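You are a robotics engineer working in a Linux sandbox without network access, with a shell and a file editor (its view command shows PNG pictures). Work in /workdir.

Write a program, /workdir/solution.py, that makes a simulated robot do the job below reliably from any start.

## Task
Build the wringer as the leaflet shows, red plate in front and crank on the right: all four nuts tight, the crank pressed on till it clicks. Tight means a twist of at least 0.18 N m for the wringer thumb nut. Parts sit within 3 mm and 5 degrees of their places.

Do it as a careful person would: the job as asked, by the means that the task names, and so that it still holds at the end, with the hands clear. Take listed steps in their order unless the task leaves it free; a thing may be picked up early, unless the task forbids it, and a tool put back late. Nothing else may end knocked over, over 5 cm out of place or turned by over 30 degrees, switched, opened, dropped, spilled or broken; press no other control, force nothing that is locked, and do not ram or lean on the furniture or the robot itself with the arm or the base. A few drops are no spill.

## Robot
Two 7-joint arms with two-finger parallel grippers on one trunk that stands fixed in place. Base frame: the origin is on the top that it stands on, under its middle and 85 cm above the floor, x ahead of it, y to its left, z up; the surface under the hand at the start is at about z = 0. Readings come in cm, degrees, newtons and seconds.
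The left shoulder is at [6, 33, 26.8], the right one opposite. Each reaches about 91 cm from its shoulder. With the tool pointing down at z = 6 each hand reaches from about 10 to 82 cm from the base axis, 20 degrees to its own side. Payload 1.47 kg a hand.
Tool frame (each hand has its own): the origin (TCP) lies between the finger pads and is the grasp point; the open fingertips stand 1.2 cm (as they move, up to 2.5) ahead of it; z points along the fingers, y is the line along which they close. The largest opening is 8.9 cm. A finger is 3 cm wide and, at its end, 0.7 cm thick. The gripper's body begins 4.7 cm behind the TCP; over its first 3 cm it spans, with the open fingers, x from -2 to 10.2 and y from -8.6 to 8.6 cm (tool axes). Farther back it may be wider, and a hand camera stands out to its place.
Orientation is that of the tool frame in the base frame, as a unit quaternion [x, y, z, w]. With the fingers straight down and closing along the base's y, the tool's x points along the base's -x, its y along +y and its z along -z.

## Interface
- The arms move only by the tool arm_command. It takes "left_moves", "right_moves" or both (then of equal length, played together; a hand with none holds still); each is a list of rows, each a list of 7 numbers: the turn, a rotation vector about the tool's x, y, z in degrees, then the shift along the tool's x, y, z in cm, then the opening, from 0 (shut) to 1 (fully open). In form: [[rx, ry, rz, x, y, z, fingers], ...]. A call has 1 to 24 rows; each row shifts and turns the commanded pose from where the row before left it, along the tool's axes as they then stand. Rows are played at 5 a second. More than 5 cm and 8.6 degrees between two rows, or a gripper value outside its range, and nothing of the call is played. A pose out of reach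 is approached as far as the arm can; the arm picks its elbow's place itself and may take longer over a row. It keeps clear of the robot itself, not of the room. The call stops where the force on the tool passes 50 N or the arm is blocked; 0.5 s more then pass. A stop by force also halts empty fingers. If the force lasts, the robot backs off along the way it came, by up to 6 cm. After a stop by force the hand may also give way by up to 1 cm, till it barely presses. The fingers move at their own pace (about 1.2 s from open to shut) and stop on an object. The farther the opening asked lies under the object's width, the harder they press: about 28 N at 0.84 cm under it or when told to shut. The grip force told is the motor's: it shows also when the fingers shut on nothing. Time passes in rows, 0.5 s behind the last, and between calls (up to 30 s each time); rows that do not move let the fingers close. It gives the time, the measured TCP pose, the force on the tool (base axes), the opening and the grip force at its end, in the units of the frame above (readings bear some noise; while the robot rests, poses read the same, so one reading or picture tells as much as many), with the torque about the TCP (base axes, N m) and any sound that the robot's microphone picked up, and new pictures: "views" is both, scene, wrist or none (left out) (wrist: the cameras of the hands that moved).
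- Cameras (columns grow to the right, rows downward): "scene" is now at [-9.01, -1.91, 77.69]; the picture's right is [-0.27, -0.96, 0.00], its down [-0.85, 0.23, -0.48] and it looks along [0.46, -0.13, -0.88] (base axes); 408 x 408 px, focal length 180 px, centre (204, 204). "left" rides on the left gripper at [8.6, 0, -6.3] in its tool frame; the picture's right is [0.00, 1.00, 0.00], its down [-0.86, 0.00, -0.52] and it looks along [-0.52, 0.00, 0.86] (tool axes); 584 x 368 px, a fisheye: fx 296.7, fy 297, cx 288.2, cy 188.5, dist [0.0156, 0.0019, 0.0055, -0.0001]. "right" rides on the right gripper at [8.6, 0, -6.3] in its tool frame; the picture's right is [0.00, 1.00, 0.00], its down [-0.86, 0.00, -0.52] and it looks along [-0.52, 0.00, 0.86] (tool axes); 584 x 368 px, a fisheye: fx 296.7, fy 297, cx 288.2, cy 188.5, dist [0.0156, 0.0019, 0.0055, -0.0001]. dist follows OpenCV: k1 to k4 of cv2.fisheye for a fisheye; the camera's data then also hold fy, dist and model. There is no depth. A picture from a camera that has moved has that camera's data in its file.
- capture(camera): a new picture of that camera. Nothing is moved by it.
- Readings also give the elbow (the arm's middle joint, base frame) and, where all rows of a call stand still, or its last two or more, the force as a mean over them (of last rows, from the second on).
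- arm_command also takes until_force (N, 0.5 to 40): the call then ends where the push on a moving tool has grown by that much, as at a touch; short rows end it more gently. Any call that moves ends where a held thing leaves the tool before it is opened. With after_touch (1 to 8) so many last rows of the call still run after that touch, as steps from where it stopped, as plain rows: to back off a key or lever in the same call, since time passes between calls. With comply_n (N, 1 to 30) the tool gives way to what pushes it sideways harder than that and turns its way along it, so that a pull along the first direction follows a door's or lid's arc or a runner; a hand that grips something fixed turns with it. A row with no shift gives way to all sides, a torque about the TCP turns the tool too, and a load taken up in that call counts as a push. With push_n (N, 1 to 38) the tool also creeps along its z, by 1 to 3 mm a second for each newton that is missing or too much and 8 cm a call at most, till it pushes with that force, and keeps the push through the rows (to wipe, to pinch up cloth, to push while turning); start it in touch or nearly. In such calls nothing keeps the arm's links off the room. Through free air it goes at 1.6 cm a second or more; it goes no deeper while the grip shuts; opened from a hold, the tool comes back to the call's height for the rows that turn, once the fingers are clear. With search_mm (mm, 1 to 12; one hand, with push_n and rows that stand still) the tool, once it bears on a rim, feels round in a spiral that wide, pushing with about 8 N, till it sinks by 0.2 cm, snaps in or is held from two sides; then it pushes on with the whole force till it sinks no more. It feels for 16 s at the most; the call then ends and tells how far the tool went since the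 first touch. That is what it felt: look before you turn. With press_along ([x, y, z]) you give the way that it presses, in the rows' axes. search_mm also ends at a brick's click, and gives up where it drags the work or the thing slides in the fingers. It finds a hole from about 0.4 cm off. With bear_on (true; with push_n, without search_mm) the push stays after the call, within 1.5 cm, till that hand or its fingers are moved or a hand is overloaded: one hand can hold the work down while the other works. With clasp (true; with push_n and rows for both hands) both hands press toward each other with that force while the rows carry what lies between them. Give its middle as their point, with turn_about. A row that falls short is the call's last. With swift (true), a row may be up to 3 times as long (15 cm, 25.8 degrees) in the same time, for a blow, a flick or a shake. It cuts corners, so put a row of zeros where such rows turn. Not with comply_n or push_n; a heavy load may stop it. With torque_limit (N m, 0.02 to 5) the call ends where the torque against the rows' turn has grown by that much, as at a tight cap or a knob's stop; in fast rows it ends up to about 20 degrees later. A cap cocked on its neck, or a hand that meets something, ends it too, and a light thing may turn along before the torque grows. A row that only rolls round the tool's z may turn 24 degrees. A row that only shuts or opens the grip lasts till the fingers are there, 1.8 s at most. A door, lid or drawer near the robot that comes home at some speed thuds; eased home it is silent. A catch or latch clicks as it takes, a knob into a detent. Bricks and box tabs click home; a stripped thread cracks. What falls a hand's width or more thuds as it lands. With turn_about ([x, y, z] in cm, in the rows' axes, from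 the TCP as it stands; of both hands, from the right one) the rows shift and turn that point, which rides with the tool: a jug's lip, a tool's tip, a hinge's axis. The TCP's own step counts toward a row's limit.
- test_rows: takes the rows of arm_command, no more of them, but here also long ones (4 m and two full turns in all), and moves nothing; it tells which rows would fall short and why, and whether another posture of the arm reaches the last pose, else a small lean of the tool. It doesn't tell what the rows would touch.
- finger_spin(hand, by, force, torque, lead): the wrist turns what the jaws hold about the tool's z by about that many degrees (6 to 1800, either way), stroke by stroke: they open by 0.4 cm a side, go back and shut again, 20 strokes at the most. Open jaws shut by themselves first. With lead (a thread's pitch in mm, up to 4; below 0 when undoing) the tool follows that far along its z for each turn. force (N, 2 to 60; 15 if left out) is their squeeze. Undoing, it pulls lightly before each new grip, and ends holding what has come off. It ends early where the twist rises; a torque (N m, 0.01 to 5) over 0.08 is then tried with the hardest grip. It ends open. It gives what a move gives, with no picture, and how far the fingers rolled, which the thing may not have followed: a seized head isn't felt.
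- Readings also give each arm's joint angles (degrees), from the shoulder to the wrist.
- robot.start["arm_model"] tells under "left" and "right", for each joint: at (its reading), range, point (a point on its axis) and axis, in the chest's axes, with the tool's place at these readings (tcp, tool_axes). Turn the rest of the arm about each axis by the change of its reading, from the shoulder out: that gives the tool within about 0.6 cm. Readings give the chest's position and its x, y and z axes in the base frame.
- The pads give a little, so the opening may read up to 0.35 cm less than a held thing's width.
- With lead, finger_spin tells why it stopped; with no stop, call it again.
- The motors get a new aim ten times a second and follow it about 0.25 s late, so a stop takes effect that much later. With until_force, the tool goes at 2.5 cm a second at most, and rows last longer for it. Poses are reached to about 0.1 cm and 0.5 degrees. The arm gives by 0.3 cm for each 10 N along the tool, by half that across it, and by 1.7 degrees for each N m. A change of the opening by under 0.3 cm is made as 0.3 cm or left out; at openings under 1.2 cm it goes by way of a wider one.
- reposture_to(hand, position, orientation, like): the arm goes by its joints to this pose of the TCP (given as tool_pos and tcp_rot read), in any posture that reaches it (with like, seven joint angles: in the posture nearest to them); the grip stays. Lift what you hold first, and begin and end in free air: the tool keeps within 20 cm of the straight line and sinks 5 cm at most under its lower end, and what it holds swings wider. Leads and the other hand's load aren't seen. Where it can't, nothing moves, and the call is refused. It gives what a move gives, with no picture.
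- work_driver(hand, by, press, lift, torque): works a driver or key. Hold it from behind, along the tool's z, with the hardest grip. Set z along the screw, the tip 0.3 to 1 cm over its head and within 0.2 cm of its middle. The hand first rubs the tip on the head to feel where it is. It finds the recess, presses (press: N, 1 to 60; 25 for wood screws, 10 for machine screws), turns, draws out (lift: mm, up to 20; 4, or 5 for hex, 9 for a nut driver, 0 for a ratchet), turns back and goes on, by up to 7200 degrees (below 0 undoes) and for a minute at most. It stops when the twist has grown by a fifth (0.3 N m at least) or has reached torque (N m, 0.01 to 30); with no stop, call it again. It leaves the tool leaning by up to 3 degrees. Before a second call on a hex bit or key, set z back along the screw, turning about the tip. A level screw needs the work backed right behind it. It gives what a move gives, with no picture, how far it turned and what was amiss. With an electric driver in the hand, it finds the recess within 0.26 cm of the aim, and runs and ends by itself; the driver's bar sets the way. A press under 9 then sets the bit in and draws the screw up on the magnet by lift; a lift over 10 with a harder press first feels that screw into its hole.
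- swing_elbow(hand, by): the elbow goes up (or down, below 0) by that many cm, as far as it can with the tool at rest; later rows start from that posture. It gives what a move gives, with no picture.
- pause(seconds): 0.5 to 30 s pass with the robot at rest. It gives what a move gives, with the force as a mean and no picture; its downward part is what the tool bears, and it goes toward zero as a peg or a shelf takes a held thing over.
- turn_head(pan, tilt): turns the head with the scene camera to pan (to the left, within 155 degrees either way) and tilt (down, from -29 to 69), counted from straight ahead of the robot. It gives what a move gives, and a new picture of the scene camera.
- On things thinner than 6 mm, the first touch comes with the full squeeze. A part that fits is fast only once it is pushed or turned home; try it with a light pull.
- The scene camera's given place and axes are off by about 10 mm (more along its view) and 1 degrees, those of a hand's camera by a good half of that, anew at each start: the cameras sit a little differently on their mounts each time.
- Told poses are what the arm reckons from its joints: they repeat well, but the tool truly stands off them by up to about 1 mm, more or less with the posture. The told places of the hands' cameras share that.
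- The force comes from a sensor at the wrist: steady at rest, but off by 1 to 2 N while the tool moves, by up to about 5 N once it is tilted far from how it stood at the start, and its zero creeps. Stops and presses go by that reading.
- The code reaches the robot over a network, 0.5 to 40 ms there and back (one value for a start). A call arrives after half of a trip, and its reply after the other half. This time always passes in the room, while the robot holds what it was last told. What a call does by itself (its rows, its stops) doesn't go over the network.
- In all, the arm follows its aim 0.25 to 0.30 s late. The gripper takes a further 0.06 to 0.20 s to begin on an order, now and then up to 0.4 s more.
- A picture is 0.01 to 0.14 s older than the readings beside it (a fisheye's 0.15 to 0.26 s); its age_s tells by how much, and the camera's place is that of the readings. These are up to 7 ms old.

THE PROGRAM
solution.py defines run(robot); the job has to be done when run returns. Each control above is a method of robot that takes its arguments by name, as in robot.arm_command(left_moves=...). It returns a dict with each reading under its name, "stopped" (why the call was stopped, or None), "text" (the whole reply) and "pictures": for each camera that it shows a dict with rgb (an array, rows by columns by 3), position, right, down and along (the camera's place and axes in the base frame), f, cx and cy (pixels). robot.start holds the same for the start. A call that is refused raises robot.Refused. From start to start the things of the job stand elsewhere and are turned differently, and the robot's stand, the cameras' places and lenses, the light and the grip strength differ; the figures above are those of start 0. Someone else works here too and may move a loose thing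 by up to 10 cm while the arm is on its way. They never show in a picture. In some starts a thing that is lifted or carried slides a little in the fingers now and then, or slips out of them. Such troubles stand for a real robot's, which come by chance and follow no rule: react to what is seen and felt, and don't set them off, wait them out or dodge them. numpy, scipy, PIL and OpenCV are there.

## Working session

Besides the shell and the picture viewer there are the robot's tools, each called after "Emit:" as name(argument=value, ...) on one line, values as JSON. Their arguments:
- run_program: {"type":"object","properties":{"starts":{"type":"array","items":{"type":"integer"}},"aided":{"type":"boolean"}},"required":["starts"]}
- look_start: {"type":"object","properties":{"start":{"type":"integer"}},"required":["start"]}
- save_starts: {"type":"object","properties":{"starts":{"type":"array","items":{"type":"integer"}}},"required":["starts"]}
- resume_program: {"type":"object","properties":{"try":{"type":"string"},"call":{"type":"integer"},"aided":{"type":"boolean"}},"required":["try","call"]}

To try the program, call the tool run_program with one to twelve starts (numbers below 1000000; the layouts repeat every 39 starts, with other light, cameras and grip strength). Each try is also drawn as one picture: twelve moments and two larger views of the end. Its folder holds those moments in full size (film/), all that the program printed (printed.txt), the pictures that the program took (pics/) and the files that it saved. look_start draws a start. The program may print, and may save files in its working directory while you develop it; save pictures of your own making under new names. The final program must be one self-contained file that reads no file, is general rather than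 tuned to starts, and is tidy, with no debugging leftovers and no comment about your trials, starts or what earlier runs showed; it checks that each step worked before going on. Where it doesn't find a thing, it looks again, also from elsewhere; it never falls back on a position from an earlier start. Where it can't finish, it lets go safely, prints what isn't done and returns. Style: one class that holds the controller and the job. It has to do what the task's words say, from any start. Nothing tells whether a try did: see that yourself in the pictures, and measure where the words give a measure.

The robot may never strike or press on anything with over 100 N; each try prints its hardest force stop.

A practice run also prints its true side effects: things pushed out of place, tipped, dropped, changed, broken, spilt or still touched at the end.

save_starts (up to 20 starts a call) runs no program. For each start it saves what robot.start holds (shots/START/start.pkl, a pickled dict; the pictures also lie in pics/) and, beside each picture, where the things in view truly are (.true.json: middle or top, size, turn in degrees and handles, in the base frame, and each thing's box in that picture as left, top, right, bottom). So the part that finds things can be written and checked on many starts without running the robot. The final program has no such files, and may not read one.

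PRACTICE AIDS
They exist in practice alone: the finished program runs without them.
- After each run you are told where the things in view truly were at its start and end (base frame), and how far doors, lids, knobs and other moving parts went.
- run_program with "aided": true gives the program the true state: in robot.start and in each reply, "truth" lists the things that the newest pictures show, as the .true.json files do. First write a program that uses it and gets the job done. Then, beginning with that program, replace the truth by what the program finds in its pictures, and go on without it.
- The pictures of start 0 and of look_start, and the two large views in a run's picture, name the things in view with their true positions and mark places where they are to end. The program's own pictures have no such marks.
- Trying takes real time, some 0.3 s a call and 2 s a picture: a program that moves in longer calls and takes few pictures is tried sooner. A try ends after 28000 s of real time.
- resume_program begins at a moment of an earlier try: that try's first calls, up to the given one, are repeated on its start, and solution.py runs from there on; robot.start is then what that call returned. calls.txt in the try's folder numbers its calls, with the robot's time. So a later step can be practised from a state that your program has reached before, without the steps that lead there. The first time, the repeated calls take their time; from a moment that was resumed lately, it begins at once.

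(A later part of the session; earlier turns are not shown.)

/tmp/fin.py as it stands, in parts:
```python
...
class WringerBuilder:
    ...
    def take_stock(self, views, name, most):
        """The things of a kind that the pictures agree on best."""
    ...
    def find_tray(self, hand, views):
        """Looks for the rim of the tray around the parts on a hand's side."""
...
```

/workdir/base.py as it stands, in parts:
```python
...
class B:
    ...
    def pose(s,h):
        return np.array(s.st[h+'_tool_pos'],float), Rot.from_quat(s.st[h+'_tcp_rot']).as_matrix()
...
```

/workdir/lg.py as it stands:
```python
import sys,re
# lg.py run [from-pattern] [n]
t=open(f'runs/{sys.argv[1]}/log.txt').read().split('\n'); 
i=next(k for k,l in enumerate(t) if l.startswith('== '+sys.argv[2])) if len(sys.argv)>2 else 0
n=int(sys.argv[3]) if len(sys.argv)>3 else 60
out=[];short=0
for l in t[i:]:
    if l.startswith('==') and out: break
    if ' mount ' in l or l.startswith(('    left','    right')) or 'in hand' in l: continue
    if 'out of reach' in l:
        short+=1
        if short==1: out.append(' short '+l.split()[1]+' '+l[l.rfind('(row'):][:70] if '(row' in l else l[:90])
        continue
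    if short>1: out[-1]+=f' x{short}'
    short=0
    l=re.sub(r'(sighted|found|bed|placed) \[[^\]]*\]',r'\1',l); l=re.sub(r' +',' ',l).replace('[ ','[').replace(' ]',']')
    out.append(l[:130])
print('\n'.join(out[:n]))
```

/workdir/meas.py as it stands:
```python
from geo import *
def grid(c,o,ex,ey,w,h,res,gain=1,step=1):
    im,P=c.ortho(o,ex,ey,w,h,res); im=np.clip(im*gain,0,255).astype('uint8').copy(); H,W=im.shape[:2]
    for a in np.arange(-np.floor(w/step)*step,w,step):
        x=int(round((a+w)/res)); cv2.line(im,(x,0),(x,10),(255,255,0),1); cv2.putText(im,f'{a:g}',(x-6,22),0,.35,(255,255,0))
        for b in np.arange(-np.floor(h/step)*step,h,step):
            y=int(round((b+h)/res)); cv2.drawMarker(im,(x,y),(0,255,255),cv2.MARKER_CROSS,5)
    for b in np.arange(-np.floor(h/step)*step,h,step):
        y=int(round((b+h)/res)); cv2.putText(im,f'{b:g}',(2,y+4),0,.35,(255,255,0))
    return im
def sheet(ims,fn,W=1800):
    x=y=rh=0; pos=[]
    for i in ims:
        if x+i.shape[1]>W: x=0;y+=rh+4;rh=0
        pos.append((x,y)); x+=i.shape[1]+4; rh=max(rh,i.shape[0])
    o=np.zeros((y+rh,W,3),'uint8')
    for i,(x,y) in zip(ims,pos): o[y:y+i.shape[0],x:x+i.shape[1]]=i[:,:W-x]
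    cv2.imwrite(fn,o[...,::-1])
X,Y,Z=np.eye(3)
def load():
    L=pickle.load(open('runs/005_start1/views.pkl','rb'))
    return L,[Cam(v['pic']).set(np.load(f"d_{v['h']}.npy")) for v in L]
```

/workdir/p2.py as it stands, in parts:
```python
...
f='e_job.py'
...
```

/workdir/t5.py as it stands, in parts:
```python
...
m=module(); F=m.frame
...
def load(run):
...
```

```bash
cd /workdir; sed -n 1,290p src/e_job.py
```

```text
    def assembly(self):
        """The bed and what has been built on it."""
        return [self.bed] + [SimpleNamespace(name=name, pose=self.bed.pose @ seat) for name, seat in self.built]

    def surroundings(self):
        return self.assembly() + self.loose + self.trays

    def hand_for(self, pose, side=0):
        """The hand on a pose's side of the bed. Near the bed, the one on the given side."""
        return "left" if pose[1, 3] - self.bed.pose[1, 3] + 12 * side > 2 else "right"

    def look_round(self, point, side):
        """Three pictures of a place, as far as possible from ways that the wringer doesn't block."""
        spot = frame((np.clip(point[0], 24, 48), point[1], 1))
        hand = self.hand_for(spot, side)
        self.opening[hand] = 1.0
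        yaws = 180 + self.wrist_roll(hand, spot)[1] + np.array([0, -110, 110, -55, 55, -150, 150])
        eyes = np.array([(self.viewpoint(spot[:3, 3], 28, yaw, 5) @ CAMERA)[:3, 3] for yaw in yaws])
        blocked = self.hidden(eyes, np.tile(point, (len(yaws), 1)), self.solids_of(self.assembly()), 0.3)
        return [self.look_at(hand, spot[:3, 3], 28, yaw, 5) for yaw in sorted(yaws[np.argsort(blocked, kind="stable")[:3]])]

    def sightings(self, name, seat):
        """Looks for a part that is astray, where it was last seen and then farther and farther from there.
        Yields whatever might be it."""
        last = middle_of(name, self.bed.pose if self.last_seen is None else self.last_seen)
        spots = [(x, self.bed.pose[1, 3] + y, 1) for x in (24, 44) for y in range(-44, 45, 22)]
        side, around, checked = np.sign(seat[1, 3]), self.surroundings(), []
        for spot in [last, *sorted(spots, key=lambda spot: np.linalg.norm(spot - last))]:
            views = self.look_round(spot, side)
            if spot is last and apart(frame(last), self.bed.pose @ seat) < 4:
                on_posts = [shifted(self.bed.pose @ seat, lift * Z) for lift in np.arange(0, POST_TOP - seat[2, 3], 0.9)]
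                yield max((self.fit(views, name, pose, [0.1, 0.1, 0.4, 3, 3, 1], around) for pose in on_posts),
                          key=lambda found: found.evidence * found.tint)
            for group in self.likely_poses(views, name, spot, 18, around)[:5]:
                place = middle_of(name, group[0])
                if all(np.linalg.norm(place - other) > 3 for other in checked):
                    checked.append(place)
                    closer = views if np.linalg.norm((place - spot)[:2]) < 3 else self.look_round(place, side)
                    for rough_poses in self.likely_poses(closer, name, place, 3, around)[:2]:
                        found = self.identify(closer, name, rough_poses, around)
                        if self.has_room(found, around):
                            yield found

    def hunt(self, name, seat):
        """The first clear sighting of a part that is astray, or else the best fair one."""
        fair = []
        for found in self.sightings(name, seat):
            self.say("sighted", found, found.evidence, middle_of(name, found.pose), tilt_of(found.pose))
            if found.tint > 0.45 and found.seen > 0.25 and points_of(name, found.pose)[:, 2].min() > -0.7:
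                if found.edges > (0.5 if found.tint > 0.85 else 0.6):
                    return found
                fair += [found] * bool(found.edges > 0.45 and found.evidence > 0)
        if not fair:
            raise RuntimeError(f"the {name} was not found")
        return max(fair, key=lambda found: found.evidence)

    # ---------------------------------------------------------------- picking up and setting down

    def hold_pose(self, name, yaw):
        """The tool's pose in the own frame of a part that is held for building."""
        hold = HOLDS[name]
        return tool_at((0, 0, hold.tip), yaw) @ frame((hold.along, 0, -self.tip_reach(hold.width)))

    def obstacles(self):
        """Points on all that stands up from the table."""
        easel = [(EASEL_FOOT + EASEL_SLOPE * z, self.bed.pose[1, 3] + y - EASEL_WIDTH / 2, z)
                 for y in range(EASEL_WIDTH) for z in range(27)]
        points = np.concatenate([easel] + [points_of(thing.name, thing.pose) for thing in self.surroundings()])
        return points[points[:, 2] > TRAY_FLOOR + 0.1]

    def clearance(self, tool, gap):
        """How much room the hand has on its way down to a pose, up to 1 cm."""
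        points = self.obstacles()
        points = points[np.linalg.norm(points[:, :2] - carried(tool, -10 * Z)[:2], axis=1) < 22]
        body = [box((0, 0, -6.2), (5.8, 10.4, 3)), box((0, 0, -18), (8, 10.4, 20.6)), box((7, 0, -8), (8.2, 2.8, 4)),
                box((0, 0, -5.5), (2.4, 12 + 0.55 * gap, 5))]
        solids = self.finger_solids(tool, gap) + [(tool, solid) for solid in body]
        return next((room for room in (1.0, 0.6, 0.3, 0.1, -0.15, -0.5)
                     if not self.hidden(tool[:3, 3] - 1e4 * Z, points, solids, room).any()), -1.0)

    @staticmethod
    def stands(thing):
        """Whether a part is upright on the table or a tray."""
        return tilt_of(thing.pose) < 1 and points_of(thing.name, thing.pose)[:, 2].min() < 0.9

    def building_grips(self, thing, side):
        """The grips with which a part can go straight to its place, from a side of the bed."""
        name = thing.name
        alike = [frame(z=z) for z in (0, 180)[:1 + (name not in ("crank", "cream roller"))]]
        if name in ROUND_PARTS:
            alike = [frame(z=z - yaw_of(thing.pose)) for z in range(0, 360, 15)]
        if "roller" in name:
            alike = [frame(y=y) @ same for y in (0, -12, 12, -22, 22) for same in alike]
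        yaw = NUT_YAW if name == "nut" else 180 + 90 * side
        for same, yaw in product(alike, (yaw, 360 - yaw) if name == "cream roller" else (yaw,)):
            pose = thing.pose @ same
            yield grip_on(pose, pose @ self.hold_pose(name, yaw), HOLDS[name].width, tilt_of(pose) / 6, builds=True)

    def moving_grips(self, thing):
        """Grips across a part's middle that serve to move it into the open. Some also let it be turned
        towards upright, by the lean of the hand with which it is set down."""
        name, middle = thing.name, middle_of(thing.name, thing.pose)
        points = points_of(name, thing.pose)
        lowest = max(points[:, 2].min() + 0.1, middle[2] - 1.3, 0.1)
        spins = range(0, 180, 30) if name in ROUND_PARTS and abs(thing.pose[2, 2]) > 0.9 else (0,)
        for spin, yaw, (lean, along) in product(spins, range(0, 360, 90), ((-8, 0.7), (-28, -0.8))):
            pose = thing.pose @ frame(z=spin)
            tips = tool_at(middle, np.degrees(np.arctan2(pose[1, 0], pose[0, 0])) + yaw, lean) @ frame(along * X)
            tips = tips @ frame((lowest - carried(tips, 1.5 * X)[2]) / tips[2, 2] * Z)
            local = carried(inverse(tips), points)
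            between = local[(np.abs(local[:, 0]) < 1.5) & (local[:, 2] < 0), 1]
            if len(between) and 0.8 < np.ptp(between) < WIDEST - 0.8:
                tool = tips @ frame((0, (between.max() + between.min()) / 2, -self.tip_reach(np.ptp(between))))
                up = pose[:3, 2] @ tool[:3, :3]
                upright = (np.degrees(np.arctan2(up[0], -up[2])) + 150) % 360 - 150
                turns = yaw % 180 and -30 < upright < (360 if along > 0 else 15)
                yield grip_on(pose, tool, np.ptp(between), 6 if turns else 9,
                              lean=min(upright, STEEPEST_LEAN) if turns else lean)

    def way_out(self, thing):
        """The level shift that gives a part the most room without running it into anything."""
        points, solids = points_of(thing.name, thing.pose), self.solids_of(self.surroundings())
        plan, obstacles = KDTree(points[:, :2]), self.obstacles()

        def merit(way):
            room = plan.query((obstacles - way)[:, :2], distance_upper_bound=12)[0] - 0.3 * obstacles[:, 2]
            blocked = self.hidden(points + way, points, solids, -0.15).mean()
            return room.min(initial=3) - 0.05 * np.linalg.norm(way) - 30 * blocked

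        return max((length * turn(angle * Z) @ self.bed.pose[:3, 0]
                    for angle in range(0, 360, 10) for length in (3, 6, 10, 14)), key=merit)

    def drags(self, thing):
        """Ways to put an edge of the shut fingertips on a part's top and draw it into the open."""
        points, middle, way = points_of(thing.name, thing.pose), middle_of(thing.name, thing.pose), self.way_out(thing)
        top = points[np.linalg.norm(points[:, :2] - middle[:2], axis=1) < 1, 2].max()
        for yaw, lean in product(range(0, 360, 30), (-8, -28)):
            tips = tool_at((*middle[:2], top), yaw_of(self.bed.pose) + yaw, lean)
            yield grip_on(thing.pose, tips @ frame((-1.5, 0, -self.tip_reach(0))), 0, 14, drag=way)

    def grip_cost(self, thing, seat, hand, grip):
        way = [grip.tool] if grip.drag is None else [shifted(grip.tool, share * grip.drag) for share in (0, 0.4, 1)]
        roll, room = abs(self.wrist_roll(hand, grip.tool)[0]), min(self.clearance(tool, grip.gap) for tool in way)
        if grip.builds:
            way.append(self.bed.pose @ seat @ inverse(grip.pose) @ grip.tool)
        repeats = sum(1 + (grip.tool[:3, 0] @ other.tool[:3, 0] > 0.95) for other in self.spent_grips
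                      if apart(grip.pose, other.pose) < 2 and (grip.drag is None) == (other.drag is None))
        return (grip.detour + 4 * (hand != self.hand_for(thing.pose, np.sign(seat[1, 3]))) + 4 * repeats
                + roll / 90 + 100 * (roll > 165) + 4 * sum(self.strain(hand, tool) for tool in way)
                - 4 * room - 30 * min(room, 0))

    def reach_for(self, thing, seat):
        """Chooses the best hand and grip for a part and holds that hand over it."""
        choices = list(product(HANDS, [*self.moving_grips(thing), *self.drags(thing)]))
        if self.stands(thing):
            choices += [(hand, grip) for hand in HANDS
                        for grip in self.building_grips(thing, np.sign(seat[1, 3]) or SIDE[hand])]
        hand, grip = min(choices, key=lambda choice: self.grip_cost(thing, seat, *choice))
        grip.name, grip.hand = thing.name, hand
        self.grip, self.last_seen, self.opening[hand] = grip, thing.pose, grip.gap / WIDEST
        self.say("grip", None, hand, grip.builds, grip.width, grip.lean, grip.tool[:3, 3], yaw_of(grip.tool), tilt_of(grip.tool), self.clearance(grip.tool, grip.gap), "" if grip.drag is None else grip.drag)
        self.travel(hand, shifted(grip.tool, (14 if thing.name in LONG_PARTS else 7) * Z))

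    def look_closely(self, thing):
        """Corrects the grip by a picture from right over a part. Tells whether it stands there."""
        found = self.fit_standing(self.see(self.grip.hand), thing.name, thing.pose, 0.3, self.assembly())
        self.say("found", found, found.pose[:3, 3] - thing.pose[:3, 3])
        there = self.convincing(found, 0.45) and apart(found.pose, thing.pose) < 0.8
        if there:
            change = found.pose @ inverse(thing.pose)
            self.grip.pose, self.grip.tool = change @ self.grip.pose, change @ self.grip.tool
        return there

    def find_part(self, name, seat):
        """Gets a hand over the part for a seat: the one that went astray, or the handiest of its kind.
        Gives False if it is found to be in its seat already."""
        side, listed = np.sign(seat[1, 3]), [thing for thing in self.loose if thing.name == name]
        if listed and self.last_seen is None:
            thing = max(listed, key=lambda thing: 100 * side * SIDE[self.hand_for(thing.pose)] - thing.pose[0, 3])
            self.loose = [other for other in self.loose if other is not thing]
            self.reach_for(thing, seat)
            if self.look_closely(thing):
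                return True
        thing = self.hunt(name, seat)
        if np.linalg.norm(thing.pose[:3, 3] - carried(self.bed.pose, seat[:3, 3])) < 0.4:
            return False
        self.reach_for(thing, seat)
        if self.stands(thing):
            self.look_closely(thing)
        return True

    def drag(self):
        grip, hand = self.grip, self.grip.hand
        self.approach(hand, shifted(grip.tool, 1.2 * Z), 0.1)
        free = self.force(hand)
        self.sink(hand, grip.tool[2, 3] - 1.5, 0.1, 4)
        self.shift(hand, (self.force(hand)[2] - free[2] - DRAG_PRESS) * 0.03 * Z)
        before = self.tool(hand)[:3, 3]
        self.say("pressing", None, before - grip.tool[:3, 3], self.force(hand) - free)
        self.shift(hand, grip.drag, 0.4, until_force=12)
        self.say("dragged", None, self.tool(hand)[:3, 3] - before, self.force(hand) - free)
        self.last_seen = shifted(grip.pose, self.tool(hand)[:3, 3] - before)
        self.spent_grips.append(grip)
        self.shift(hand, 3 * Z, 1.0)

    def pick_up(self):
        grip, hand, goal = self.grip, self.grip.hand, self.grip.tool
        self.approach(hand, shifted(goal, (self.tool(hand)[2, 3] - goal[2, 3]) * Z), 0.1)
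        self.approach(hand, shifted(goal, 2.2 * Z))
        if not self.glide(hand, goal, stride=0.2, until_force=4):
            self.shift(hand, (self.tip_reach(grip.width) - self.tip_reach(self.gap(hand))) * Z)
        if self.tool(hand)[2, 3] > goal[2, 3] + (1.3 if not grip.builds else 0.8 if grip.name == "spring" else 0.35):
            raise RuntimeError(f"the fingers did not get down to the {grip.name}")
        self.set_fingers(hand, grip.width - 1.2 if grip.width > 5 else 0)
        self.say("gripped", None, hand, self.gap(hand), self.tool(hand)[:3, 3] - goal[:3, 3], self.force(hand))
        if abs(self.gap(hand) - grip.width) > (0.3 if grip.builds else 0.7 if grip.width > 5 else grip.width / 2):
            self.set_fingers(hand, grip.gap)
            raise RuntimeError(f"the fingers missed the {grip.name}")
        self.held = SimpleNamespace(name=grip.name, hand=hand, width=self.gap(hand), lean=grip.lean,
                                    pose=inverse(self.tool(hand)) @ grip.pose)
        self.held.pose[1, 3] = (inverse(goal) @ grip.pose)[1, 3]
        self.shift(hand, 3 * Z, 1.0)
        if grip.builds:
            self.fit_held(self.see(hand))

    def fit_held(self, view):
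        """Finds how the part sits in the fingers, where it may have slid."""
        def fit(start, spread):
            return self.fit([view], self.held.name, start, spread, (), view.tool[:3, :3], view.tool[:3, 3])

        start, fine = view.tool @ self.held.pose, [0.12, 0.05, 0.08, 0.3, 0.7, 0.3]
        found = fit(start, fine)
        slid = fit(fit(start, [0.5, 0.05, 0.5, 0.5, 6, 0.5]).pose, fine)
        self.say("in hand", found, slid.edges, (inverse(view.tool) @ slid.pose)[:3, 3] - self.held.pose[:3, 3], rotvec_of(inverse(start) @ slid.pose))
        if self.held.name in ROUND_PARTS:
            found.pose = start
        elif slid.edges > found.edges + 0.08:
            found = slid
            self.held.pose = inverse(view.tool) @ slid.pose
        self.held.seen = inverse(view.tool) @ found.pose
        return found

    def let_go(self):
        held, self.held = self.held, None
        self.last_seen = self.tool(held.hand) @ held.pose
        self.set_fingers(held.hand, opened(held.width))

    def set_down(self):
        """Sets the held part down in the open behind the bed."""
        held, hand, side = self.held, self.held.hand, SIDE[self.held.hand]
        tool = tool_at((0, 0, 0), 180 - 90 * side * (abs(held.pose[1, 0]) > 0.7), held.lean)
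        tips = carried(tool, [(x, 0, self.tip_reach(held.width)) for x in (-1.5, 1.5)])
        lowest = np.r_[tips, points_of(held.name, tool @ held.pose)][:, 2].min()
        tool = shifted(tool, -np.r_[middle_of(held.name, tool @ held.pose)[:2], lowest])
        goal = max((self.bed.pose @ shifted(tool, (x, side * y, 0)) for x, y in product(OPEN_SPACE, (-4, 0, -8, 4))),
                   key=lambda pose: self.clearance(pose, opened(held.width)) - self.strain(hand, pose) / 10)
        above = shifted(goal, (SAFE_HEIGHT + 4 - goal[2, 3]) * Z)
        self.travel(hand, above @ frame(y=-held.lean))
        self.reposture(hand, above, LEANING_JOINTS if held.lean > 30 else HOME_JOINTS)
        self.say("above", None, self.readings[f"{hand}_joint angles"], self.clearance(goal, opened(held.width)), goal[:3, 3])
        self.glide(hand, shifted(goal, 1.2 * Z), stride=0.5, until_force=7)
        self.settle(hand, shifted(goal, 1.2 * Z), 0.1)
        self.sink(hand, goal[2, 3] - 1, 0.12, 3)
        self.say("set down", None, held.lean, self.tool(hand)[:3, 3] - goal[:3, 3], self.force(hand), self.readings[f"{hand}_joint angles"])
        self.let_go()
        self.shift(hand, 3 * Z, 0.6)
        self.rise(hand)

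    # ---------------------------------------------------------------- putting in place

    def fit_bed(self, view, around=()):
        """Corrects the bed's pose by a picture. Tells whether the bed was there."""
        found = self.fit([view], "bed", self.bed.pose, [0.2, 0.2, 0.03, 0.05, 0.05, 0.6], [*self.assembly()[1:], *around])
        self.say("bed", found)
        if found.edges > 0.6 and found.seen > 0.15:
            self.bed.pose = found.pose
        return found.edges > 0.6 and found.seen > 0.15

    def holding_at(self, pose):
        """The tool's pose that puts the held part at a pose."""
        return pose @ inverse(self.held.seen)

    def aim(self, seat):
        """Holds the part over the posts and looks at both. Gives the tool's pose for the seated part."""
        hand = self.held.hand
        end = np.sign(yaw_of(self.holding_at(seat)) - 180)
        beside = [(8, 5 * end, 1), (-8, 5 * end, 1)] if self.held.name in LONG_PARTS else [(0, 0, 0), (3, 0, 3)]
        for offset in beside * 2:
            above = frame(offset) @ shifted(seat, (POST_TOP + 3 - seat[2, 3]) * Z)
```

```bash
cd /workdir; sed -n 291,545p src/e_job.py
```

```text
            self.travel(hand, self.holding_at(self.bed.pose @ above))
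            view = self.see(hand)
            if self.fit_bed(view, [self.fit_held(view)]):
                return self.holding_at(self.bed.pose @ seat)
            if offset == beside[1]:
                self.find_bed(hand)
        raise RuntimeError("the bed was lost from sight")

    def lay_in(self, seat):
        """Lays the pan on the bed or a roller in its notches."""
        hand = self.held.hand
        for along in (0, 0, 0.1, -0.1, 0.2, -0.2):
            goal = shifted(self.aim(seat), along * self.bed.pose[:3, 1])
            self.glide(hand, shifted(goal, (self.tool(hand)[2, 3] - goal[2, 3]) * Z))
            self.approach(hand, shifted(goal, 1.9 * Z))
            self.glide(hand, shifted(goal, -0.5 * Z), stride=0.11, until_force=3.5)
            self.say("laid", None, self.tool(hand)[:3, 3] - goal[:3, 3], self.force(hand))
            if abs(self.tool(hand)[2, 3] - goal[2, 3]) < 0.3:
                return
        raise RuntimeError(f"the {self.held.name} did not go down into its place")

    def enter_posts(self, seat):
        """Gets the held part's holes over the tips of the posts. Gives the tool's height for the seated
        part and the force that the hand felt in free air."""
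        hand = self.held.hand
        for attempt in range(4):
            goal = self.aim(seat)
            tips = goal[2, 3] + POST_TOP - seat[2, 3]
            self.glide(hand, shifted(goal, (self.tool(hand)[2, 3] - goal[2, 3]) * Z))
            self.approach(hand, shifted(goal, (tips + 0.4 - goal[2, 3]) * Z))
            free = self.force(hand)
            self.sink(hand, tips - 0.65, 0.1, 5)
            self.say("enter", None, self.tool(hand)[2, 3] - tips, self.force(hand) - free)
            if self.tool(hand)[2, 3] > tips - 0.4:
                self.play(hand, np.zeros((3, 6)), push_n=6, search_mm=3)
                self.say("searched", None, self.tool(hand)[:3, 3] - goal[:3, 3], self.tool(hand)[2, 3] - tips)
            if self.tool(hand)[2, 3] < tips - 0.4:
                return goal[2, 3], free
        raise RuntimeError(f"the {self.held.name} did not go on the posts")

    def slide_down(self, height, free):
        """Lowers the held part along the posts. It gives way where it rubs and feels round where it catches."""
        hand, last = self.held.hand, np.zeros(3)
        for attempt, nudge in enumerate(NUDGES * 2):
            if self.tool(hand)[2, 3] < height + 0.1:
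                return
            if attempt in (1, 8):
                before = self.tool(hand)[:3, 3]
                self.play(hand, np.zeros((3, 6)), push_n=5, search_mm=2)
                self.say("felt", None, self.tool(hand)[:3, 3] - before, self.force(hand) - free)
                continue
            rub = (self.force(hand) - free) * [1, 1, 0]
            if np.linalg.norm(rub) > 1.3:
                aside, last = rub * (0.015 + 0.06 / np.linalg.norm(rub)), np.zeros(3)
            else:
                aside, last = 0.09 * (nudge - last), nudge
            if aside.any():
                self.shift(hand, aside + 0.1 * Z * (attempt > 0))
            arrived = self.sink(hand, height, 0.15 if self.tool(hand)[2, 3] < height + 3 else 0.4, 5 + attempt / 2)
            self.say("slide", None, arrived, rub, aside, self.tool(hand)[2, 3] - height, self.force(hand) - free)
            if arrived:
                return
        raise RuntimeError(f"the {self.held.name} stuck on the posts")

    def stack(self, seat):
        """Puts a part with holes down on the posts. A block slides the last of the way by itself, as the
        hand is too wide to follow it between the posts."""
        hand = self.held.hand
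        seated, free = self.enter_posts(seat)
        self.slide_down(seated + max(POST_STEP - 0.4 - seat[2, 3], 0.3), free)
        if self.held.name == "block":
            return self.slide_down(seated + LOWEST_HELD_BLOCK - seat[2, 3], free)
        self.slide_down(seated + 0.35, free)
        self.sink(hand, seated - 0.4, 0.08, 4)
        self.say("seat", None, self.tool(hand)[2, 3] - seated, self.force(hand) - free)

    def spin(self, hand, way):
        """Spins a nut down (1) or up (-1) its thread. Gives how far, and whether it got tight."""
        reply = self.note(self.robot.finger_spin(hand=hand, by=1800 * way, force=15, torque=TWIST, lead=PITCH_MM * way))
        self.opening[hand] = self.gap(hand) / WIDEST
        self.say("spun", None, reply["fingers rolled"], reply["strokes"], self.tool(hand)[:3, 3], yaw_of(self.tool(hand)), str(reply["stopped"]))
        return abs(reply["fingers rolled"]), "twist" in (reply["stopped"] or "")

    def spin_tight(self, hand):
        """Spins a nut on till the twist is reached. Gives how far it turned, or None if it stays loose."""
        total = 0
        for _ in range(5):
            turned, tight = self.spin(hand, 1)
            total += turned
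            if tight:
                return total
        return None

    def screw_on(self, seat):
        hand = self.held.hand
        seated, free = self.enter_posts(seat)
        thread = seated + THREAD_START - seat[2, 3]
        self.slide_down(thread + 0.2, free)
        self.sink(hand, thread - 0.4, 0.08, 4)
        self.say("thread", None, self.tool(hand)[2, 3] - thread, self.force(hand) - free)
        nut, self.held, self.last_seen = self.held, None, self.bed.pose @ seat
        if (self.spin_tight(hand) or 0) < LEAST_SPIN:
            for _ in range(2):
                self.spin(hand, -1)
            self.set_fingers(hand, 0)
            self.held = nut
            raise RuntimeError("the nut did not run down its thread")

    def retighten(self, seat):
        """Tries the twist on a nut that is on. Gives how far it still turned."""
        over = seat @ self.hold_pose("nut", NUT_YAW)
        hand = self.hand_for(self.bed.pose @ seat)
        self.opening[hand] = opened(HOLDS["nut"].width) / WIDEST
        self.travel(hand, shifted(self.bed.pose @ over, 5 * Z))
        self.fit_bed(self.see(hand))
        self.approach(hand, self.bed.pose @ over)
        turned = self.spin_tight(hand)
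        self.rise(hand)
        if turned is None:
            raise RuntimeError("a nut does not get tight")
        return turned

    def press_crank(self, seat):
        """Slides the crank on the roller's stub and presses till it clicks."""
        hand, stub = self.held.hand, self.bed.pose @ seat

        def out(by, up=0.0):
            return self.holding_at(stub @ frame((0, -by, up)))

        for attempt in range(4):
            self.travel(hand, out(2.5, 8))
            view = self.see(hand)
            found = self.fit([view], "stub", stub, [0.2, 0.2, 0.02, 0.1, 0.01, 0.1], [self.fit_held(view)], stub[:3, :3])
            self.say("stub", found)
            stub = found.pose if found.edges > 0.5 else stub
            self.approach(hand, out(STUB_LENGTH + 0.8), 0.1)
            self.fit_held(self.see(hand))
            self.settle(hand, out(STUB_LENGTH + 0.5))
            free, inward = self.force(hand), stub[:3, 1]
            entered = self.glide(hand, out(0.5), stride=0.1, until_force=6)
            self.say("crank entry", None, entered, self.tool(hand)[:3, 3] - out(0)[:3, 3], self.force(hand) - free)
            if not entered and attempt:
                self.play(hand, np.zeros((3, 6)), push_n=8, search_mm=3, press_along=list(inward @ self.tool(hand)[:3, :3]))
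            if (out(0)[:3, 3] - self.tool(hand)[:3, 3]) @ inward < STUB_LENGTH - 0.6:
                for _ in range(30):
                    if self.readings["heard"] or (free - self.force(hand)) @ inward > 42:
                        break
                    self.shift(hand, 0.13 * inward)
                clicked, push = self.readings["heard"], (free - self.force(hand)) @ inward
                self.say("pressed", None, str(clicked), self.tool(hand)[:3, 3] - out(0)[:3, 3], self.force(hand) - free)
                self.shift(hand, -0.03 * push * inward)
                if clicked:
                    return
            self.glide(hand, out(STUB_LENGTH + 0.9), stride=0.3, until_force=15)
        raise RuntimeError("the crank did not click")

    def sits(self, name, seat):
        """Looks whether a part is in its place, from a second side if need be."""
        hand = self.hand_for(self.bed.pose @ seat)
        if name in LONG_PARTS:
            hand = min(HANDS, key=lambda h: apart(self.tool(h), self.bed.pose))
        end = np.sign(seat[1, 3]) or -1
        spread = [0.08, 0.08, 0.25, 1.5, 1.5, 1]
        if name == "crank":
            seat, spread = seat @ frame(y=-90), [0.2, 0.2, 0.1, 1, 10, 1]
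        for aside, height in ((0, 21), (-35, 23), (35, 23)):
            above = (seat[0, 3], end * max(abs(seat[1, 3]) + 3 * (name == "crank"), 7), height)
            self.travel(hand, self.bed.pose @ tool_at(above, 180 + end * 90 + aside))
            view = self.see(hand)
            self.fit_bed(view, [SimpleNamespace(name=name, pose=self.bed.pose @ seat)])
            found = self.fit([view], name, self.bed.pose @ seat, spread, self.assembly())
            self.say("placed", found)
            if found.edges > max(0.5, 1.3 - found.tint) and np.abs(found.change[:3]).max() < 0.45:
                return True
        return False

    # ---------------------------------------------------------------- the job

    def advance(self, name, seat):
        """Takes a part one stage further from wherever it is. Tells whether it is known to be in place:
        by its look, or for a nut by its twist and for the crank by its click."""
        if self.held:
            self.set_down()
        elif self.last_seen is not None and apart(self.last_seen, self.bed.pose @ seat) < 3 and self.sits(name, seat):
            return True
        if not self.find_part(name, seat):
            return True
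        if self.grip.drag is not None:
            self.drag()
            return False
        self.pick_up()
        if not self.grip.builds:
            return False
        ways = {"pan": self.lay_in, "black roller": self.lay_in, "cream roller": self.lay_in,
                "nut": self.screw_on, "crank": self.press_crank}
        ways.get(name, self.stack)(seat)
        if self.held:
            self.let_go()
        return name in ("nut", "crank")

    def install(self, name, seat):
        self.grip, self.spent_grips, self.last_seen = None, [], None
        for _ in range(20):
            try:
                if self.advance(name, seat):
                    self.built.append((name, seat))
                    return
            except self.troubles as trouble:
                print(f"Trying again: {trouble}.")
                self.trouble()
                self.spent_grips += [self.grip] if self.grip else []
        raise RuntimeError(f"the {name} could not be put in place")

    def tighten_all(self):
        """Goes round the nuts till none turns any further."""
        turned = np.inf
        for _ in range(4):
            try:
                turned = max(self.retighten(seat) for name, seat in self.built if name == "nut")
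            except self.troubles as trouble:
                print(f"Trying again: {trouble}.")
            if turned < 30:
                return
        if turned == np.inf:
            raise RuntimeError("the nuts could not all be tightened")

    def stand_down(self):
        """Sets down whatever is still held and takes both hands clear."""
        with suppress(*self.troubles):
            if self.held:
                self.set_down()
        with suppress(*self.troubles):
            if self.held:
                self.let_go()
        for hand in HANDS:
            with suppress(*self.troubles):
                self.go_home(hand)

    def build(self):
        try:
            if self.bed is None:
                self.survey()
            for name, place in STEPS[len(self.built):]:
                if name == "crank":
                    self.tighten_all()
                self.install(name, frame(place))
            print("The wringer is built.")
        except self.troubles as trouble:
            missing = ", ".join(name for name, _ in STEPS[len(self.built):])
            print(f"Not finished: {trouble}. Still to be fitted: {missing}.")
        finally:
            self.stand_down()
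```

```bash
cd /workdir; cat x6.py; cat x2.py; cat dbg.py; ls runs/023_start72 runs/023_start70; cat runs/023_start70/printed.txt | tail -5; grep -n "" runs/023_start72/printed.txt | head -30; sed -n 66,90p runs/023_start72/calls.txt | cut -c1-200
```

```text
import sys, traceback
class Job(Dev):
    pending = False; resumed = False
    def install(self, name, seat):
        k = len(self.built); self.save(k); print(f'== {k} {name} {seat[:3, 3]} call {self.calls} t {self.readings["time"]} real {time.time() - self.t0:.0f}')
        self.pending = not self.resumed and self.rng.random() < P.get(name, P0); self.rounds = 0; dropping = self.pending
        self.resume_at = self.last_seen if self.resumed == 'drop' else None
        try: super().install(name, seat)
        finally:
            if dropping: self.results.append(f'{name[:3]}{self.rounds}' + '!' * (len(self.built) == k))
            self.dump()
    def advance(self, name, seat):
        if self.resume_at is not None: self.last_seen, self.resume_at, self.resumed = self.resume_at, None, True
        self.rounds += 1; return super().advance(name, seat)
    def travel(self, hand, goal):
        if not (self.pending and self.held and self.grip.builds): return super().travel(hand, goal)
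        self.pending = False; self.go_home(OTHER[hand]); name = self.held.name
        here = self.tool(hand); height = max(SAFE_HEIGHT, min(here[2, 3], goal[2, 3]))
        steps = self.steps_along(hand, [here] + [shifted(p, max(0, height - p[2, 3]) * Z) for p in (here, goal)], 3.5)
        k = self.rng.integers(2 if self.rng.random() < 0.4 else max(2, int(0.6 * len(steps))), len(steps) + 1); wide = min(1.0, (self.held.width + 1.5) / WIDEST); held, self.held = self.held, None
        rows = [[*map(float, s), self.opening[hand] if i < k - 1 else wide] for i, s in enumerate((steps + [np.zeros(6)] * 3)[:k + 2])]
        for first in range(0, len(rows), 24): self.note(self.robot.arm_command(**{f'{hand}_moves': rows[first:first + 24]}))
        self.set_fingers(hand, 0); self.last_seen = self.tool(hand) @ held.pose
        print('dropped', name, k, len(steps), self.last_seen[:3, 3], 'call', self.calls); self.save(f'drop{len(self.built)}')
        raise RuntimeError('test drop')
def run(robot):
    out = sys.stdout; sys.stdout = open('log.txt', 'w', buffering=1)
    w = Job(robot); w.t0 = time.time(); w.results = []
    if w.restore(): w.resumed = RESUME
    w.rng = np.random.default_rng(int(abs(w.readings['left_tool_pos'][0]) * 1000) + SEED)
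    try:
        w.build()
    except Exception:
        print(traceback.format_exc())
    finally:
        w.dump(); sys.stdout.close(); sys.stdout = out
        print('built', len(w.built), 'real', round(time.time() - w.t0), w.results, [l.strip()[:70] for l in open('log.txt') if l.startswith(('Not fin', 'Trace'))][:6])
SEED = 1; P0 = 0.3; P = {'crank': 0.7, 'nut': 0.35}; RESUME = 'drop'
import sys, traceback
class Job(Dev):
    def install(self, name, seat):
        k = len(self.built); self.save(k); print(f'== {k} {name} {seat[:3, 3]} call {self.calls} t {self.readings["time"]} real {time.time() - self.t0:.0f}')
        super().install(name, seat)
def run(robot):
    out = sys.stdout; sys.stdout = open('log.txt', 'w', buffering=1)
    w = Job(robot); w.t0 = time.time(); w.restore()
    try:
        w.build()
    except Exception:
        print(traceback.format_exc())
    finally:
        w.dump(); sys.stdout.close(); sys.stdout = out
        print('built', len(w.built), 'real', round(time.time() - w.t0), [l.strip()[14:60] for l in open('log.txt') if l.startswith(('Trying', 'Not fin', 'Trace'))][:6])


import pickle, time, base64
np.set_printoptions(precision=2, suppress=True, linewidth=200)
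class Dev(WringerBuilder):
    def __init__(self, robot):
        super().__init__(robot); self.log = []; self.calls = 0; self.tag = ''
    def note(self, reply):
        self.calls += 1
        if reply.get('stopped') and 'as much as was asked' not in reply['stopped']: print('   [stop]', self.calls, reply['stopped'][:150].replace('; the commanded pose is now the measured one',''))
        for line in reply['text'].split('\n'):
            if any(k in line.lower() for k in ('sound', 'heard', 'short', 'thud', 'click')): print('   [text]', self.calls, line[:200])
        return super().note(reply)
    def make_view(self, hand, picture, tool, gap):
        v = super().make_view(hand, picture, tool, gap); v.number = len(self.log)
        self.log.append(dict(h=hand, pic=picture, p=tool[:3, 3], R=tool[:3, :3], gap=gap, j=self.readings[hand + '_joint angles'], mount=self.mount[hand].copy(), tag=self.tag, call=self.calls, bed=None if self.bed is None else self.bed.pose.copy()))
        return v
    def trouble(self):
        for h in HANDS: print('   ', h, self.tool(h)[:3, 3], self.gap(h))
        r = self.robot.capture(camera='scene'); self.calls += 1
        h = min(HANDS, key=lambda h: self.tool(h)[2, 3]); self.see(h)
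    def dump(self):
        pickle.dump(self.log, open('views.pkl', 'wb'))
    def say(self, what, found=None, *more):
        text = '' if found is None else f'{found.change} e{found.edges:.2f} h{found.holes:.2f} t{found.tint:.2f} s{found.seen:.2f}'
        print(f' [{self.calls}|v{len(self.log) - 1}] {what}', text, *[np.round(x, 2) if not isinstance(x, (str, bool)) else x for x in more])
        if found is not None: self.log[-1].setdefault('fits', []).append((what, found.name, found.pose, None))
    KEEP = ('opening', 'mount', 'balance', 'bed', 'loose', 'trays', 'built', 'calls', 'last_seen')
    def save(self, tag):
        if self.held: return
        slim = lambda t: SimpleNamespace(name=t.name, pose=t.pose)
        d = {k: getattr(self, k) for k in self.KEEP}; d['bed'] = slim(self.bed); d['loose'] = [slim(t) for t in self.loose]; d['trays'] = [slim(t) for t in self.trays]
        pickle.dump(d, open(f'state_{tag}.pkl', 'wb'))
    def restore(self):
        if 'STATE' in globals(): self.__dict__.update(pickle.loads(base64.b64decode(STATE))); return True
runs/023_start70:
calls.txt
film
film.png
log.txt
pics
printed.txt
solution.py

runs/023_start72:
calls.txt
film
film.png
log.txt
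pics
printed.txt
solution.py
state_0.pkl
state_1.pkl
state_2.pkl
views.pkl
1:built 2 real 3924 [] ['Not finished: the block could not be put in place. Still to be fitted:']
66 148.3 s arm_command
67 181.9 s arm_command
68 183.0 s arm_command
69 184.1 s arm_command
70 187.0 s reposture_to
71 189.5 s arm_command
72 190.5 s arm_command
73 214.6 s arm_command
74 217.9 s arm_command
75 218.9 s arm_command
76 219.8 s arm_command
77 225.1 s arm_command
78 225.9 s arm_command
79 226.6 s arm_command
80 229.4 s arm_command
81 230.7 s arm_command
82 232.1 s arm_command
83 232.1 s capture
84 233.1 s arm_command
85 238.4 s arm_command
86 240.6 s arm_command
87 241.5 s arm_command
88 245.3 s arm_command
89 247.5 s arm_command
90 248.4 s arm_command
```

```bash
cd /workdir; tail -4 runs/023_start70/log.txt; tail -3 runs/023_start70/calls.txt; cat runs/023_start70/printed.txt; cat t5.py; cat t24.py; cat dev.py; ls -la runs/023_start70/pics | tail -5; tail -3 runs/023_start73/log.txt; cat runs/023_start73/printed.txt
```

```text
 [59|v17] mount  right 6 [-0.03  1.05 -0.61  0.11 -0.54 -0.35  0.08] 0.12
 [62|v18] mount  right 8 [-0.01  1.04 -0.68  0.12 -0.54 -0.28  0.08] 0.11
 [65|v19] mount  right 8 [ 0.01  0.95 -0.68  0.16 -0.56 -0.08  0.12] 0.12
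 [68|v20] mount  right 8 [ 0.07  0.92 -0.69  0.17 -0.54 -0.11  0.11] 0.15
70 182.6 s arm_command
71 185.2 s arm_command
72 186.1 s arm_command
# offline search check over the survey pictures of several starts
from dev import *
import json,time
m=module(); F=m.frame
NAMES={'wringer bed':'bed','bearing block':'block','blue spring':'spring','pressure plate':'plate','black roller':'black roller','cream roller':'cream roller','white drip pan':'pan','wringer bridge':'bridge','wringer thumb nut':'nut'}
def load(run):
    L=pickle.load(open(f'runs/{run}/views.pkl','rb')); w=blank(m)
    for v in L: w.mount[v['h']]=v['mount']
    def mk(v):
        T=F(v['p']);T[:3,:3]=v['R']; return w.make_view(v['h'],v['pic'],T,v['gap'])
    for h in m.HANDS:
        for v in L:
            if v['h']==h: mk(v); break
    class Lazy:
        def __init__(s): s.c={}
        def __len__(s): return len(L)
        def __getitem__(s,i):
            if isinstance(i,slice): return [s[k] for k in range(len(L))[i]]
            if i not in s.c: s.c[i]=mk(L[i])
            return s.c[i]
    vs=Lazy()
    return w,vs,L
if __name__=='__main__':
  for s in sys.argv[1:]:
    w,vs,L=load(s); print('=====',s,w.balance)
    for n in m.SHAPES:
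        if 'hole' in n: continue
        cl=[]
        for i,v in enumerate(vs):
            c=v.eye+v.axes[:,2]*(-v.eye[2]/v.axes[2,2])
            for f in w.search(v,n,c,25):
                for k in cl:
                    if m.apart(k[0][1].pose,f.pose)<1.5: k.append((i,f));break
                else: cl.append([(i,f)])
        cl.sort(key=lambda k:-len(k))
        out=[]
        for k in cl:
            P=np.array([f.pose[:3,3] for i,f in k]); 
            out.append(f"{np.median(P,0).round(2)} n{len(k)} sd{np.abs(P-np.median(P,0)).max(0).round(2)} e{np.min([f.edges for i,f in k]):.2f}/{np.max([f.edges for i,f in k]):.2f} t{np.min([f.tint for i,f in k]):.2f}" if len(k)>2 else f"({P[0][0]:.0f},{P[0][1]:.0f} n{len(k)} e{k[0][1].edges:.2f})")
        print(n,' '.join(out))
# offline: survey again (parts and trays), stores trays, reports grips of normal parts
from t5 import *
import os
from types import SimpleNamespace as NS
for run in sys.argv[1:]:
    w,vs,L=load(run); st=pickle.load(open(f'runs/{run}/state_0.pkl','rb'))
    n=sum(l['call']<=st['calls'] and l['bed'] is None for l in L); views=[]
    for h in m.HANDS:
        idx=[i for i in range(n) if L[i]['h']==h]
        views+=[vs[i] for i in (idx[:9] if run.startswith('018') else idx[1:10])]
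    w.bed=st['bed']; w.loose=list(st['loose']); t0=time.time(); w.find_tray('left',views[:9]); w.find_tray('right',views[9:]); tr=w.trays; t1=time.time()-t0
    w.trays=[NS(name='tray',pose=t.pose) for t in tr]; pickle.dump(w.trays,open(f'runs/{run}/trays.pkl','wb'))
    w.bed=st['bed']; w.loose=list(st['loose']); w.built=[]; w.spent_grips=[]; w.opening={}
    w.travel=lambda *a: None; w.say=lambda *a: None; w.look_closely=lambda t: True
    out=[];t0=time.time()
    for name,place in m.STEPS*('G' in os.environ):
        seat=F(place); w.last_seen=None
        if not any(t.name==name for t in w.loose): out.append(name+':MISSING'); continue
        w.find_part(name,seat); g=w.grip; c=w.clearance(g.tool,g.gap); r=w.wrist_roll(g.hand,g.tool)[0]
        if not g.builds or c<0.3 or abs(r)>150 or 'roller' in name and m.tilt_of(g.pose)>1: out.append(f'{name}{np.sign(place[1])}:{g.hand[0]} b{int(g.builds)} c{c} r{r:.0f} t{m.tilt_of(g.pose):.0f}')
        w.built.append((name,seat))
    print(run,f'{t1:.0f}s',[f'{t.pose[0,3]:.1f} {t.pose[1,3]:.1f} {m.yaw_of(t.pose):.0f} e{t.edges:.2f}' for t in tr],f'{time.time()-t0:.0f}s',out,flush=True)
# offline helpers
import numpy as np, cv2, pickle, glob, importlib, types, sys
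np.set_printoptions(precision=3,suppress=True,linewidth=200)
def build(files=None):
    import os
    fs=sorted(glob.glob('/workdir/src/*.py'))
    src=''
    for f in fs:
        if f.endswith('b_vision.py') and not any(x.endswith('a_init.py') for x in fs): src+='\n\nclass WringerBuilder:\n'
        src+=open(f).read()
    return src
def module():
    m=types.ModuleType('sol'); exec(compile(build(),'sol','exec'),m.__dict__); return m
def blank(m):
    w=m.WringerBuilder.__new__(m.WringerBuilder); w.balance={}; w.mount={h:np.zeros(7) for h in m.HANDS}; w.things=[]; w.built=[]; w.trays=[]; w.loose=[]; return w
def draw(view,fits,sc=3,crop=None,gain=1.0):
    im=cv2.resize(np.clip(view.image*gain,0,255).astype('uint8'),None,fx=sc,fy=sc,interpolation=cv2.INTER_CUBIC)
    allp=[]
    for f in fits:
        if not hasattr(f,'debug'): continue
        px,ac,miss,sharp,lab,_=f.debug; allp.append(px)
        for p,m,s in zip(px,miss,sharp):
            c=(0,255,0) if abs(m)<.5 and s>.02 else (255,255,0) if abs(m)<1.2 and s>.02 else (255,0,255)
            cv2.circle(im,tuple(int(v*8) for v in (p+.5)*sc-.5),8,c,-1,cv2.LINE_AA,3)
    if crop and allp:
        p=np.concatenate(allp); a=np.maximum(p.min(0)-crop,0).astype(int)*sc; b=(p.max(0)+crop).astype(int)*sc; im=im[a[1]:b[1],a[0]:b[0]]
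    return np.ascontiguousarray(im[::-1,::-1])
from meas import sheet
def overlay(w,view,name,pose,sc=5,pad=12,around=()):
    tr=w.trace(view,name,pose,[pose],around); px=tr.pixels
    if not len(px): return np.zeros((10,10,3),'uint8')
    im=cv2.resize(np.clip(view.image,0,255).astype('uint8'),None,fx=sc,fy=sc,interpolation=cv2.INTER_CUBIC); raw=im.copy()
    for p in px: cv2.circle(im,tuple(int(v*8) for v in (p+.5)*sc-.5),10,(0,255,0),-1,cv2.LINE_AA,3)
    a=np.maximum(px.min(0)-pad,0).astype(int)*sc; b=(px.max(0)+pad).astype(int)*sc
    return np.ascontiguousarray(np.hstack([x[a[1]:b[1],a[0]:b[0]][::-1,::-1] for x in (raw,im)]))
def mosaic(ims,path,width=1400):
    rows=[[]]
    for i in ims:
        if sum(x.shape[1]+4 for x in rows[-1])+i.shape[1]>width and rows[-1]: rows.append([])
        rows[-1].append(i)
    H=sum(max(x.shape[0] for x in r)+4 for r in rows); o=np.zeros((H,max(width,max(i.shape[1] for i in ims)),3),'uint8'); y=0
    for r in rows:
        x=0
        for i in r: o[y:y+i.shape[0],x:x+i.shape[1]]=i; x+=i.shape[1]+4
        y+=max(i.shape[0] for i in r)+4
    cv2.imwrite(path,o[...,::-1])
-rw-r--r-- 1 agent agent 244013 Jan  1  1970 090_right.png
-rw-r--r-- 1 agent agent    273 Jan  1  1970 093_right.json
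-rw-r--r-- 1 agent agent 244842 Jan  1  1970 093_right.png
-rw-r--r-- 1 agent agent    276 Jan  1  1970 095_right.json
-rw-r--r-- 1 agent agent 260741 Jan  1  1970 095_right.png
Trying again: the spring was not found.
    left [36.99 45.99 31.95] 8.88
    right [ 44.44 -55.41  20.11] 8.88
```

```bash
cd /workdir; cat runs/023_start70/log.txt | cut -c1-110; tail -8 runs/023_start70/calls.txt; ls runs/023_start70/pics/*.png | tr '\n' ' '; cat > t28.py <<'E'
from t5 import *
import tracemalloc,resource
run=sys.argv[1]
w,vs,L=load(run); st=pickle.load(open(f'runs/{run}/state_0.pkl','rb'))
n=sum(l['call']<=st['calls'] and l['bed'] is None for l in L); views=[]
for h in m.HANDS:
    idx=[i for i in range(n) if L[i]['h']==h]; views+=[vs[i] for i in idx[1:10]]
w.bed=st['bed']; w.loose=list(st['loose'])
tracemalloc.start()
def peak(tag,f):
    tracemalloc.reset_peak(); b=tracemalloc.get_traced_memory()[0]; t=time.time(); r=f(); c,p=tracemalloc.get_traced_memory(); print(tag,f'peak +{(p-b)/1e6:.0f} MB kept +{(c-b)/1e6:.0f} MB {time.time()-t:.1f}s',flush=True); return r
peak('tray',lambda:w.find_tray('left',views[:9]))
for n in m.HOLDS: peak(n,lambda:w.take_stock(views,n,4))
peak('bed',lambda:w.take_stock([vs[20],vs[21]],'bed',1))
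E
python t28.py 023_start72
```

```text
 [9|v1] mount  left 8 [-0. -0. -0. -0. -0.  0.  0.] 0.0
 [12|v2] mount  left 10 [-0.08 -0.12 -0.05 -0.15  0.4   0.04  0.  ] 0.03
 [15|v3] mount  left 10 [-0.12 -0.39  0.38  0.    0.41  0.04 -0.02] 0.06
 [18|v4] mount  left 7 [-0.11 -0.08 -0.01 -0.14  0.43 -0.22 -0.01] 0.09
 [21|v5] mount  left 10 [-0.01 -0.16  0.14 -0.11  0.47 -0.09  0.  ] 0.09
 [24|v6] mount  left 8 [-0.04  0.   -0.11 -0.17  0.45 -0.19  0.  ] 0.1
 [27|v7] mount  left 6 [-0.08  0.03 -0.11 -0.19  0.44 -0.19 -0.  ] 0.1
 [30|v8] mount  left 10 [-0.17  0.11 -0.36 -0.21  0.37 -0.14  0.01] 0.12
 [33|v9] mount  left 10 [-0.2   0.03 -0.21 -0.19  0.37 -0.23 -0.  ] 0.11
 [44|v12] mount  right 8 [-0.  0. -0.  0.  0. -0.  0.] 0.0
 [47|v13] mount  right 6 [ 0.14  0.19 -0.12  0.53 -0.34 -0.06  0.  ] 0.05
 [50|v14] mount  right 8 [ 0.21  1.11 -0.88  0.1  -0.41  0.08  0.  ] 0.13
 [53|v15] mount  right 7 [-0.06  1.   -0.43  0.15 -0.53 -0.47  0.06] 0.11
 [56|v16] mount  right 8 [-0.02  1.11 -0.67  0.09 -0.53 -0.43  0.07] 0.11
 [59|v17] mount  right 6 [-0.03  1.05 -0.61  0.11 -0.54 -0.35  0.08] 0.12
 [62|v18] mount  right 8 [-0.01  1.04 -0.68  0.12 -0.54 -0.28  0.08] 0.11
 [65|v19] mount  right 8 [ 0.01  0.95 -0.68  0.16 -0.56 -0.08  0.12] 0.12
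 [68|v20] mount  right 8 [ 0.07  0.92 -0.69  0.17 -0.54 -0.11  0.11] 0.15
65 142.6 s arm_command
66 145.0 s arm_command
67 147.0 s arm_command
68 147.9 s arm_command
69 181.6 s arm_command
70 182.6 s arm_command
71 185.2 s arm_command
72 186.1 s arm_command
runs/023_start70/pics/000_left.png runs/023_start70/pics/000_right.png runs/023_start70/pics/000_scene.png runs/023_start70/pics/007_left.png runs/023_start70/pics/011_left.png runs/023_start70/pics/015_left.png runs/023_start70/pics/019_left.png runs/023_start70/pics/023_left.png runs/023_start70/pics/027_left.png runs/023_start70/pics/031_left.png runs/023_start70/pics/036_left.png runs/023_start70/pics/040_left.png runs/023_start70/pics/044_left.png runs/023_start70/pics/050_right.png runs/023_start70/pics/054_right.png runs/023_start70/pics/057_right.png runs/023_start70/pics/062_right.png runs/023_start70/pics/066_right.png runs/023_start70/pics/070_right.png runs/023_start70/pics/074_right.png runs/023_start70/pics/078_right.png runs/023_start70/pics/082_right.png runs/023_start70/pics/086_right.png runs/023_start70/pics/090_right.png runs/023_start70/pics/093_right.png runs/023_start70/pics/095_right.png tray peak +58 MB kept +3 MB 8.8s
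pan peak +54 MB kept +15 MB 12.2s
block peak +51 MB kept +15 MB 10.7s
black roller peak +39 MB kept +15 MB 10.9s
cream roller peak +44 MB kept +15 MB 22.1s
plate peak +48 MB kept +13 MB 9.1s
spring peak +24 MB kept +15 MB 3.3s
bridge peak +52 MB kept +15 MB 11.4s
nut peak +51 MB kept +15 MB 4.8s
crank peak +35 MB kept +15 MB 3.3s
bed peak +68 MB kept +14 MB 0.6s
```

```bash
cd /workdir; python lg.py 023_start67 "6 cream" 30 | cut -c1-200; python - <<'E'
import pickle,numpy as np
np.set_printoptions(precision=2,suppress=True)
st=pickle.load(open('runs/023_start67/state_0.pkl','rb'))
for t in st['loose']:
    if 'roller' in t.name: print(t.name,t.pose[:3,3],t.pose[:3,1])
print(st['bed'].pose[:3,3])
E
grep -n "dropped" runs/023_start67/log.txt; ls shots | head -50 | tr '\n' ' '
```

```text
== 6 cream roller [0. 0. 9.37] call 325 t 761.0 real 1330
 [325|v59] grip right True 3.78 0 [37.44 -39.53 3.64] 179.64 179.99 0.1 
 [328|v60] found e0.68 h0.00 t1.00 s0.95 [-0.02 -0.02 -0.]
 [333|v60] gripped right 3.76 [-0.04 0.02 -0.07] [0.7 0. 0.2]
 [338|v62] bed e0.88 h0.00 t0.35 s0.51
 [345|v62] laid [-0.01 0.02 0.01] [0. -0.1 -3.4]
 [350|v63] bed e0.92 h0.00 t0.52 s0.78
 [350|v63] placed e0.63 h0.00 t1.00 s0.91
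black roller [36.56  7.53  2.51] [-1.  0. -0.]
cream roller [ 35.94 -39.52   2.51] [ 1.   -0.01  0.  ]
[ 31.49 -13.84   0.02]
72:dropped block 13 17 [34.52  2.4  19.89] call 213
148:dropped spring 12 15 [ 29.06 -28.82  20.83] call 424
177:dropped spring 19 20 [28.99 -2.3  20.96] call 581
225:dropped spring 21 28 [33.75  4.23 20.8 ] call 718
257:dropped bridge 13 18 [38.47 -3.39 21.31] call 840
0 1 10 11 12 13 14 15 16 17 18 19 2 20 21 22 23 24 25 26 27 28 29 3 30 31 32 33 34 35 36 37 38 39 4 5 6 7 8 9 
```

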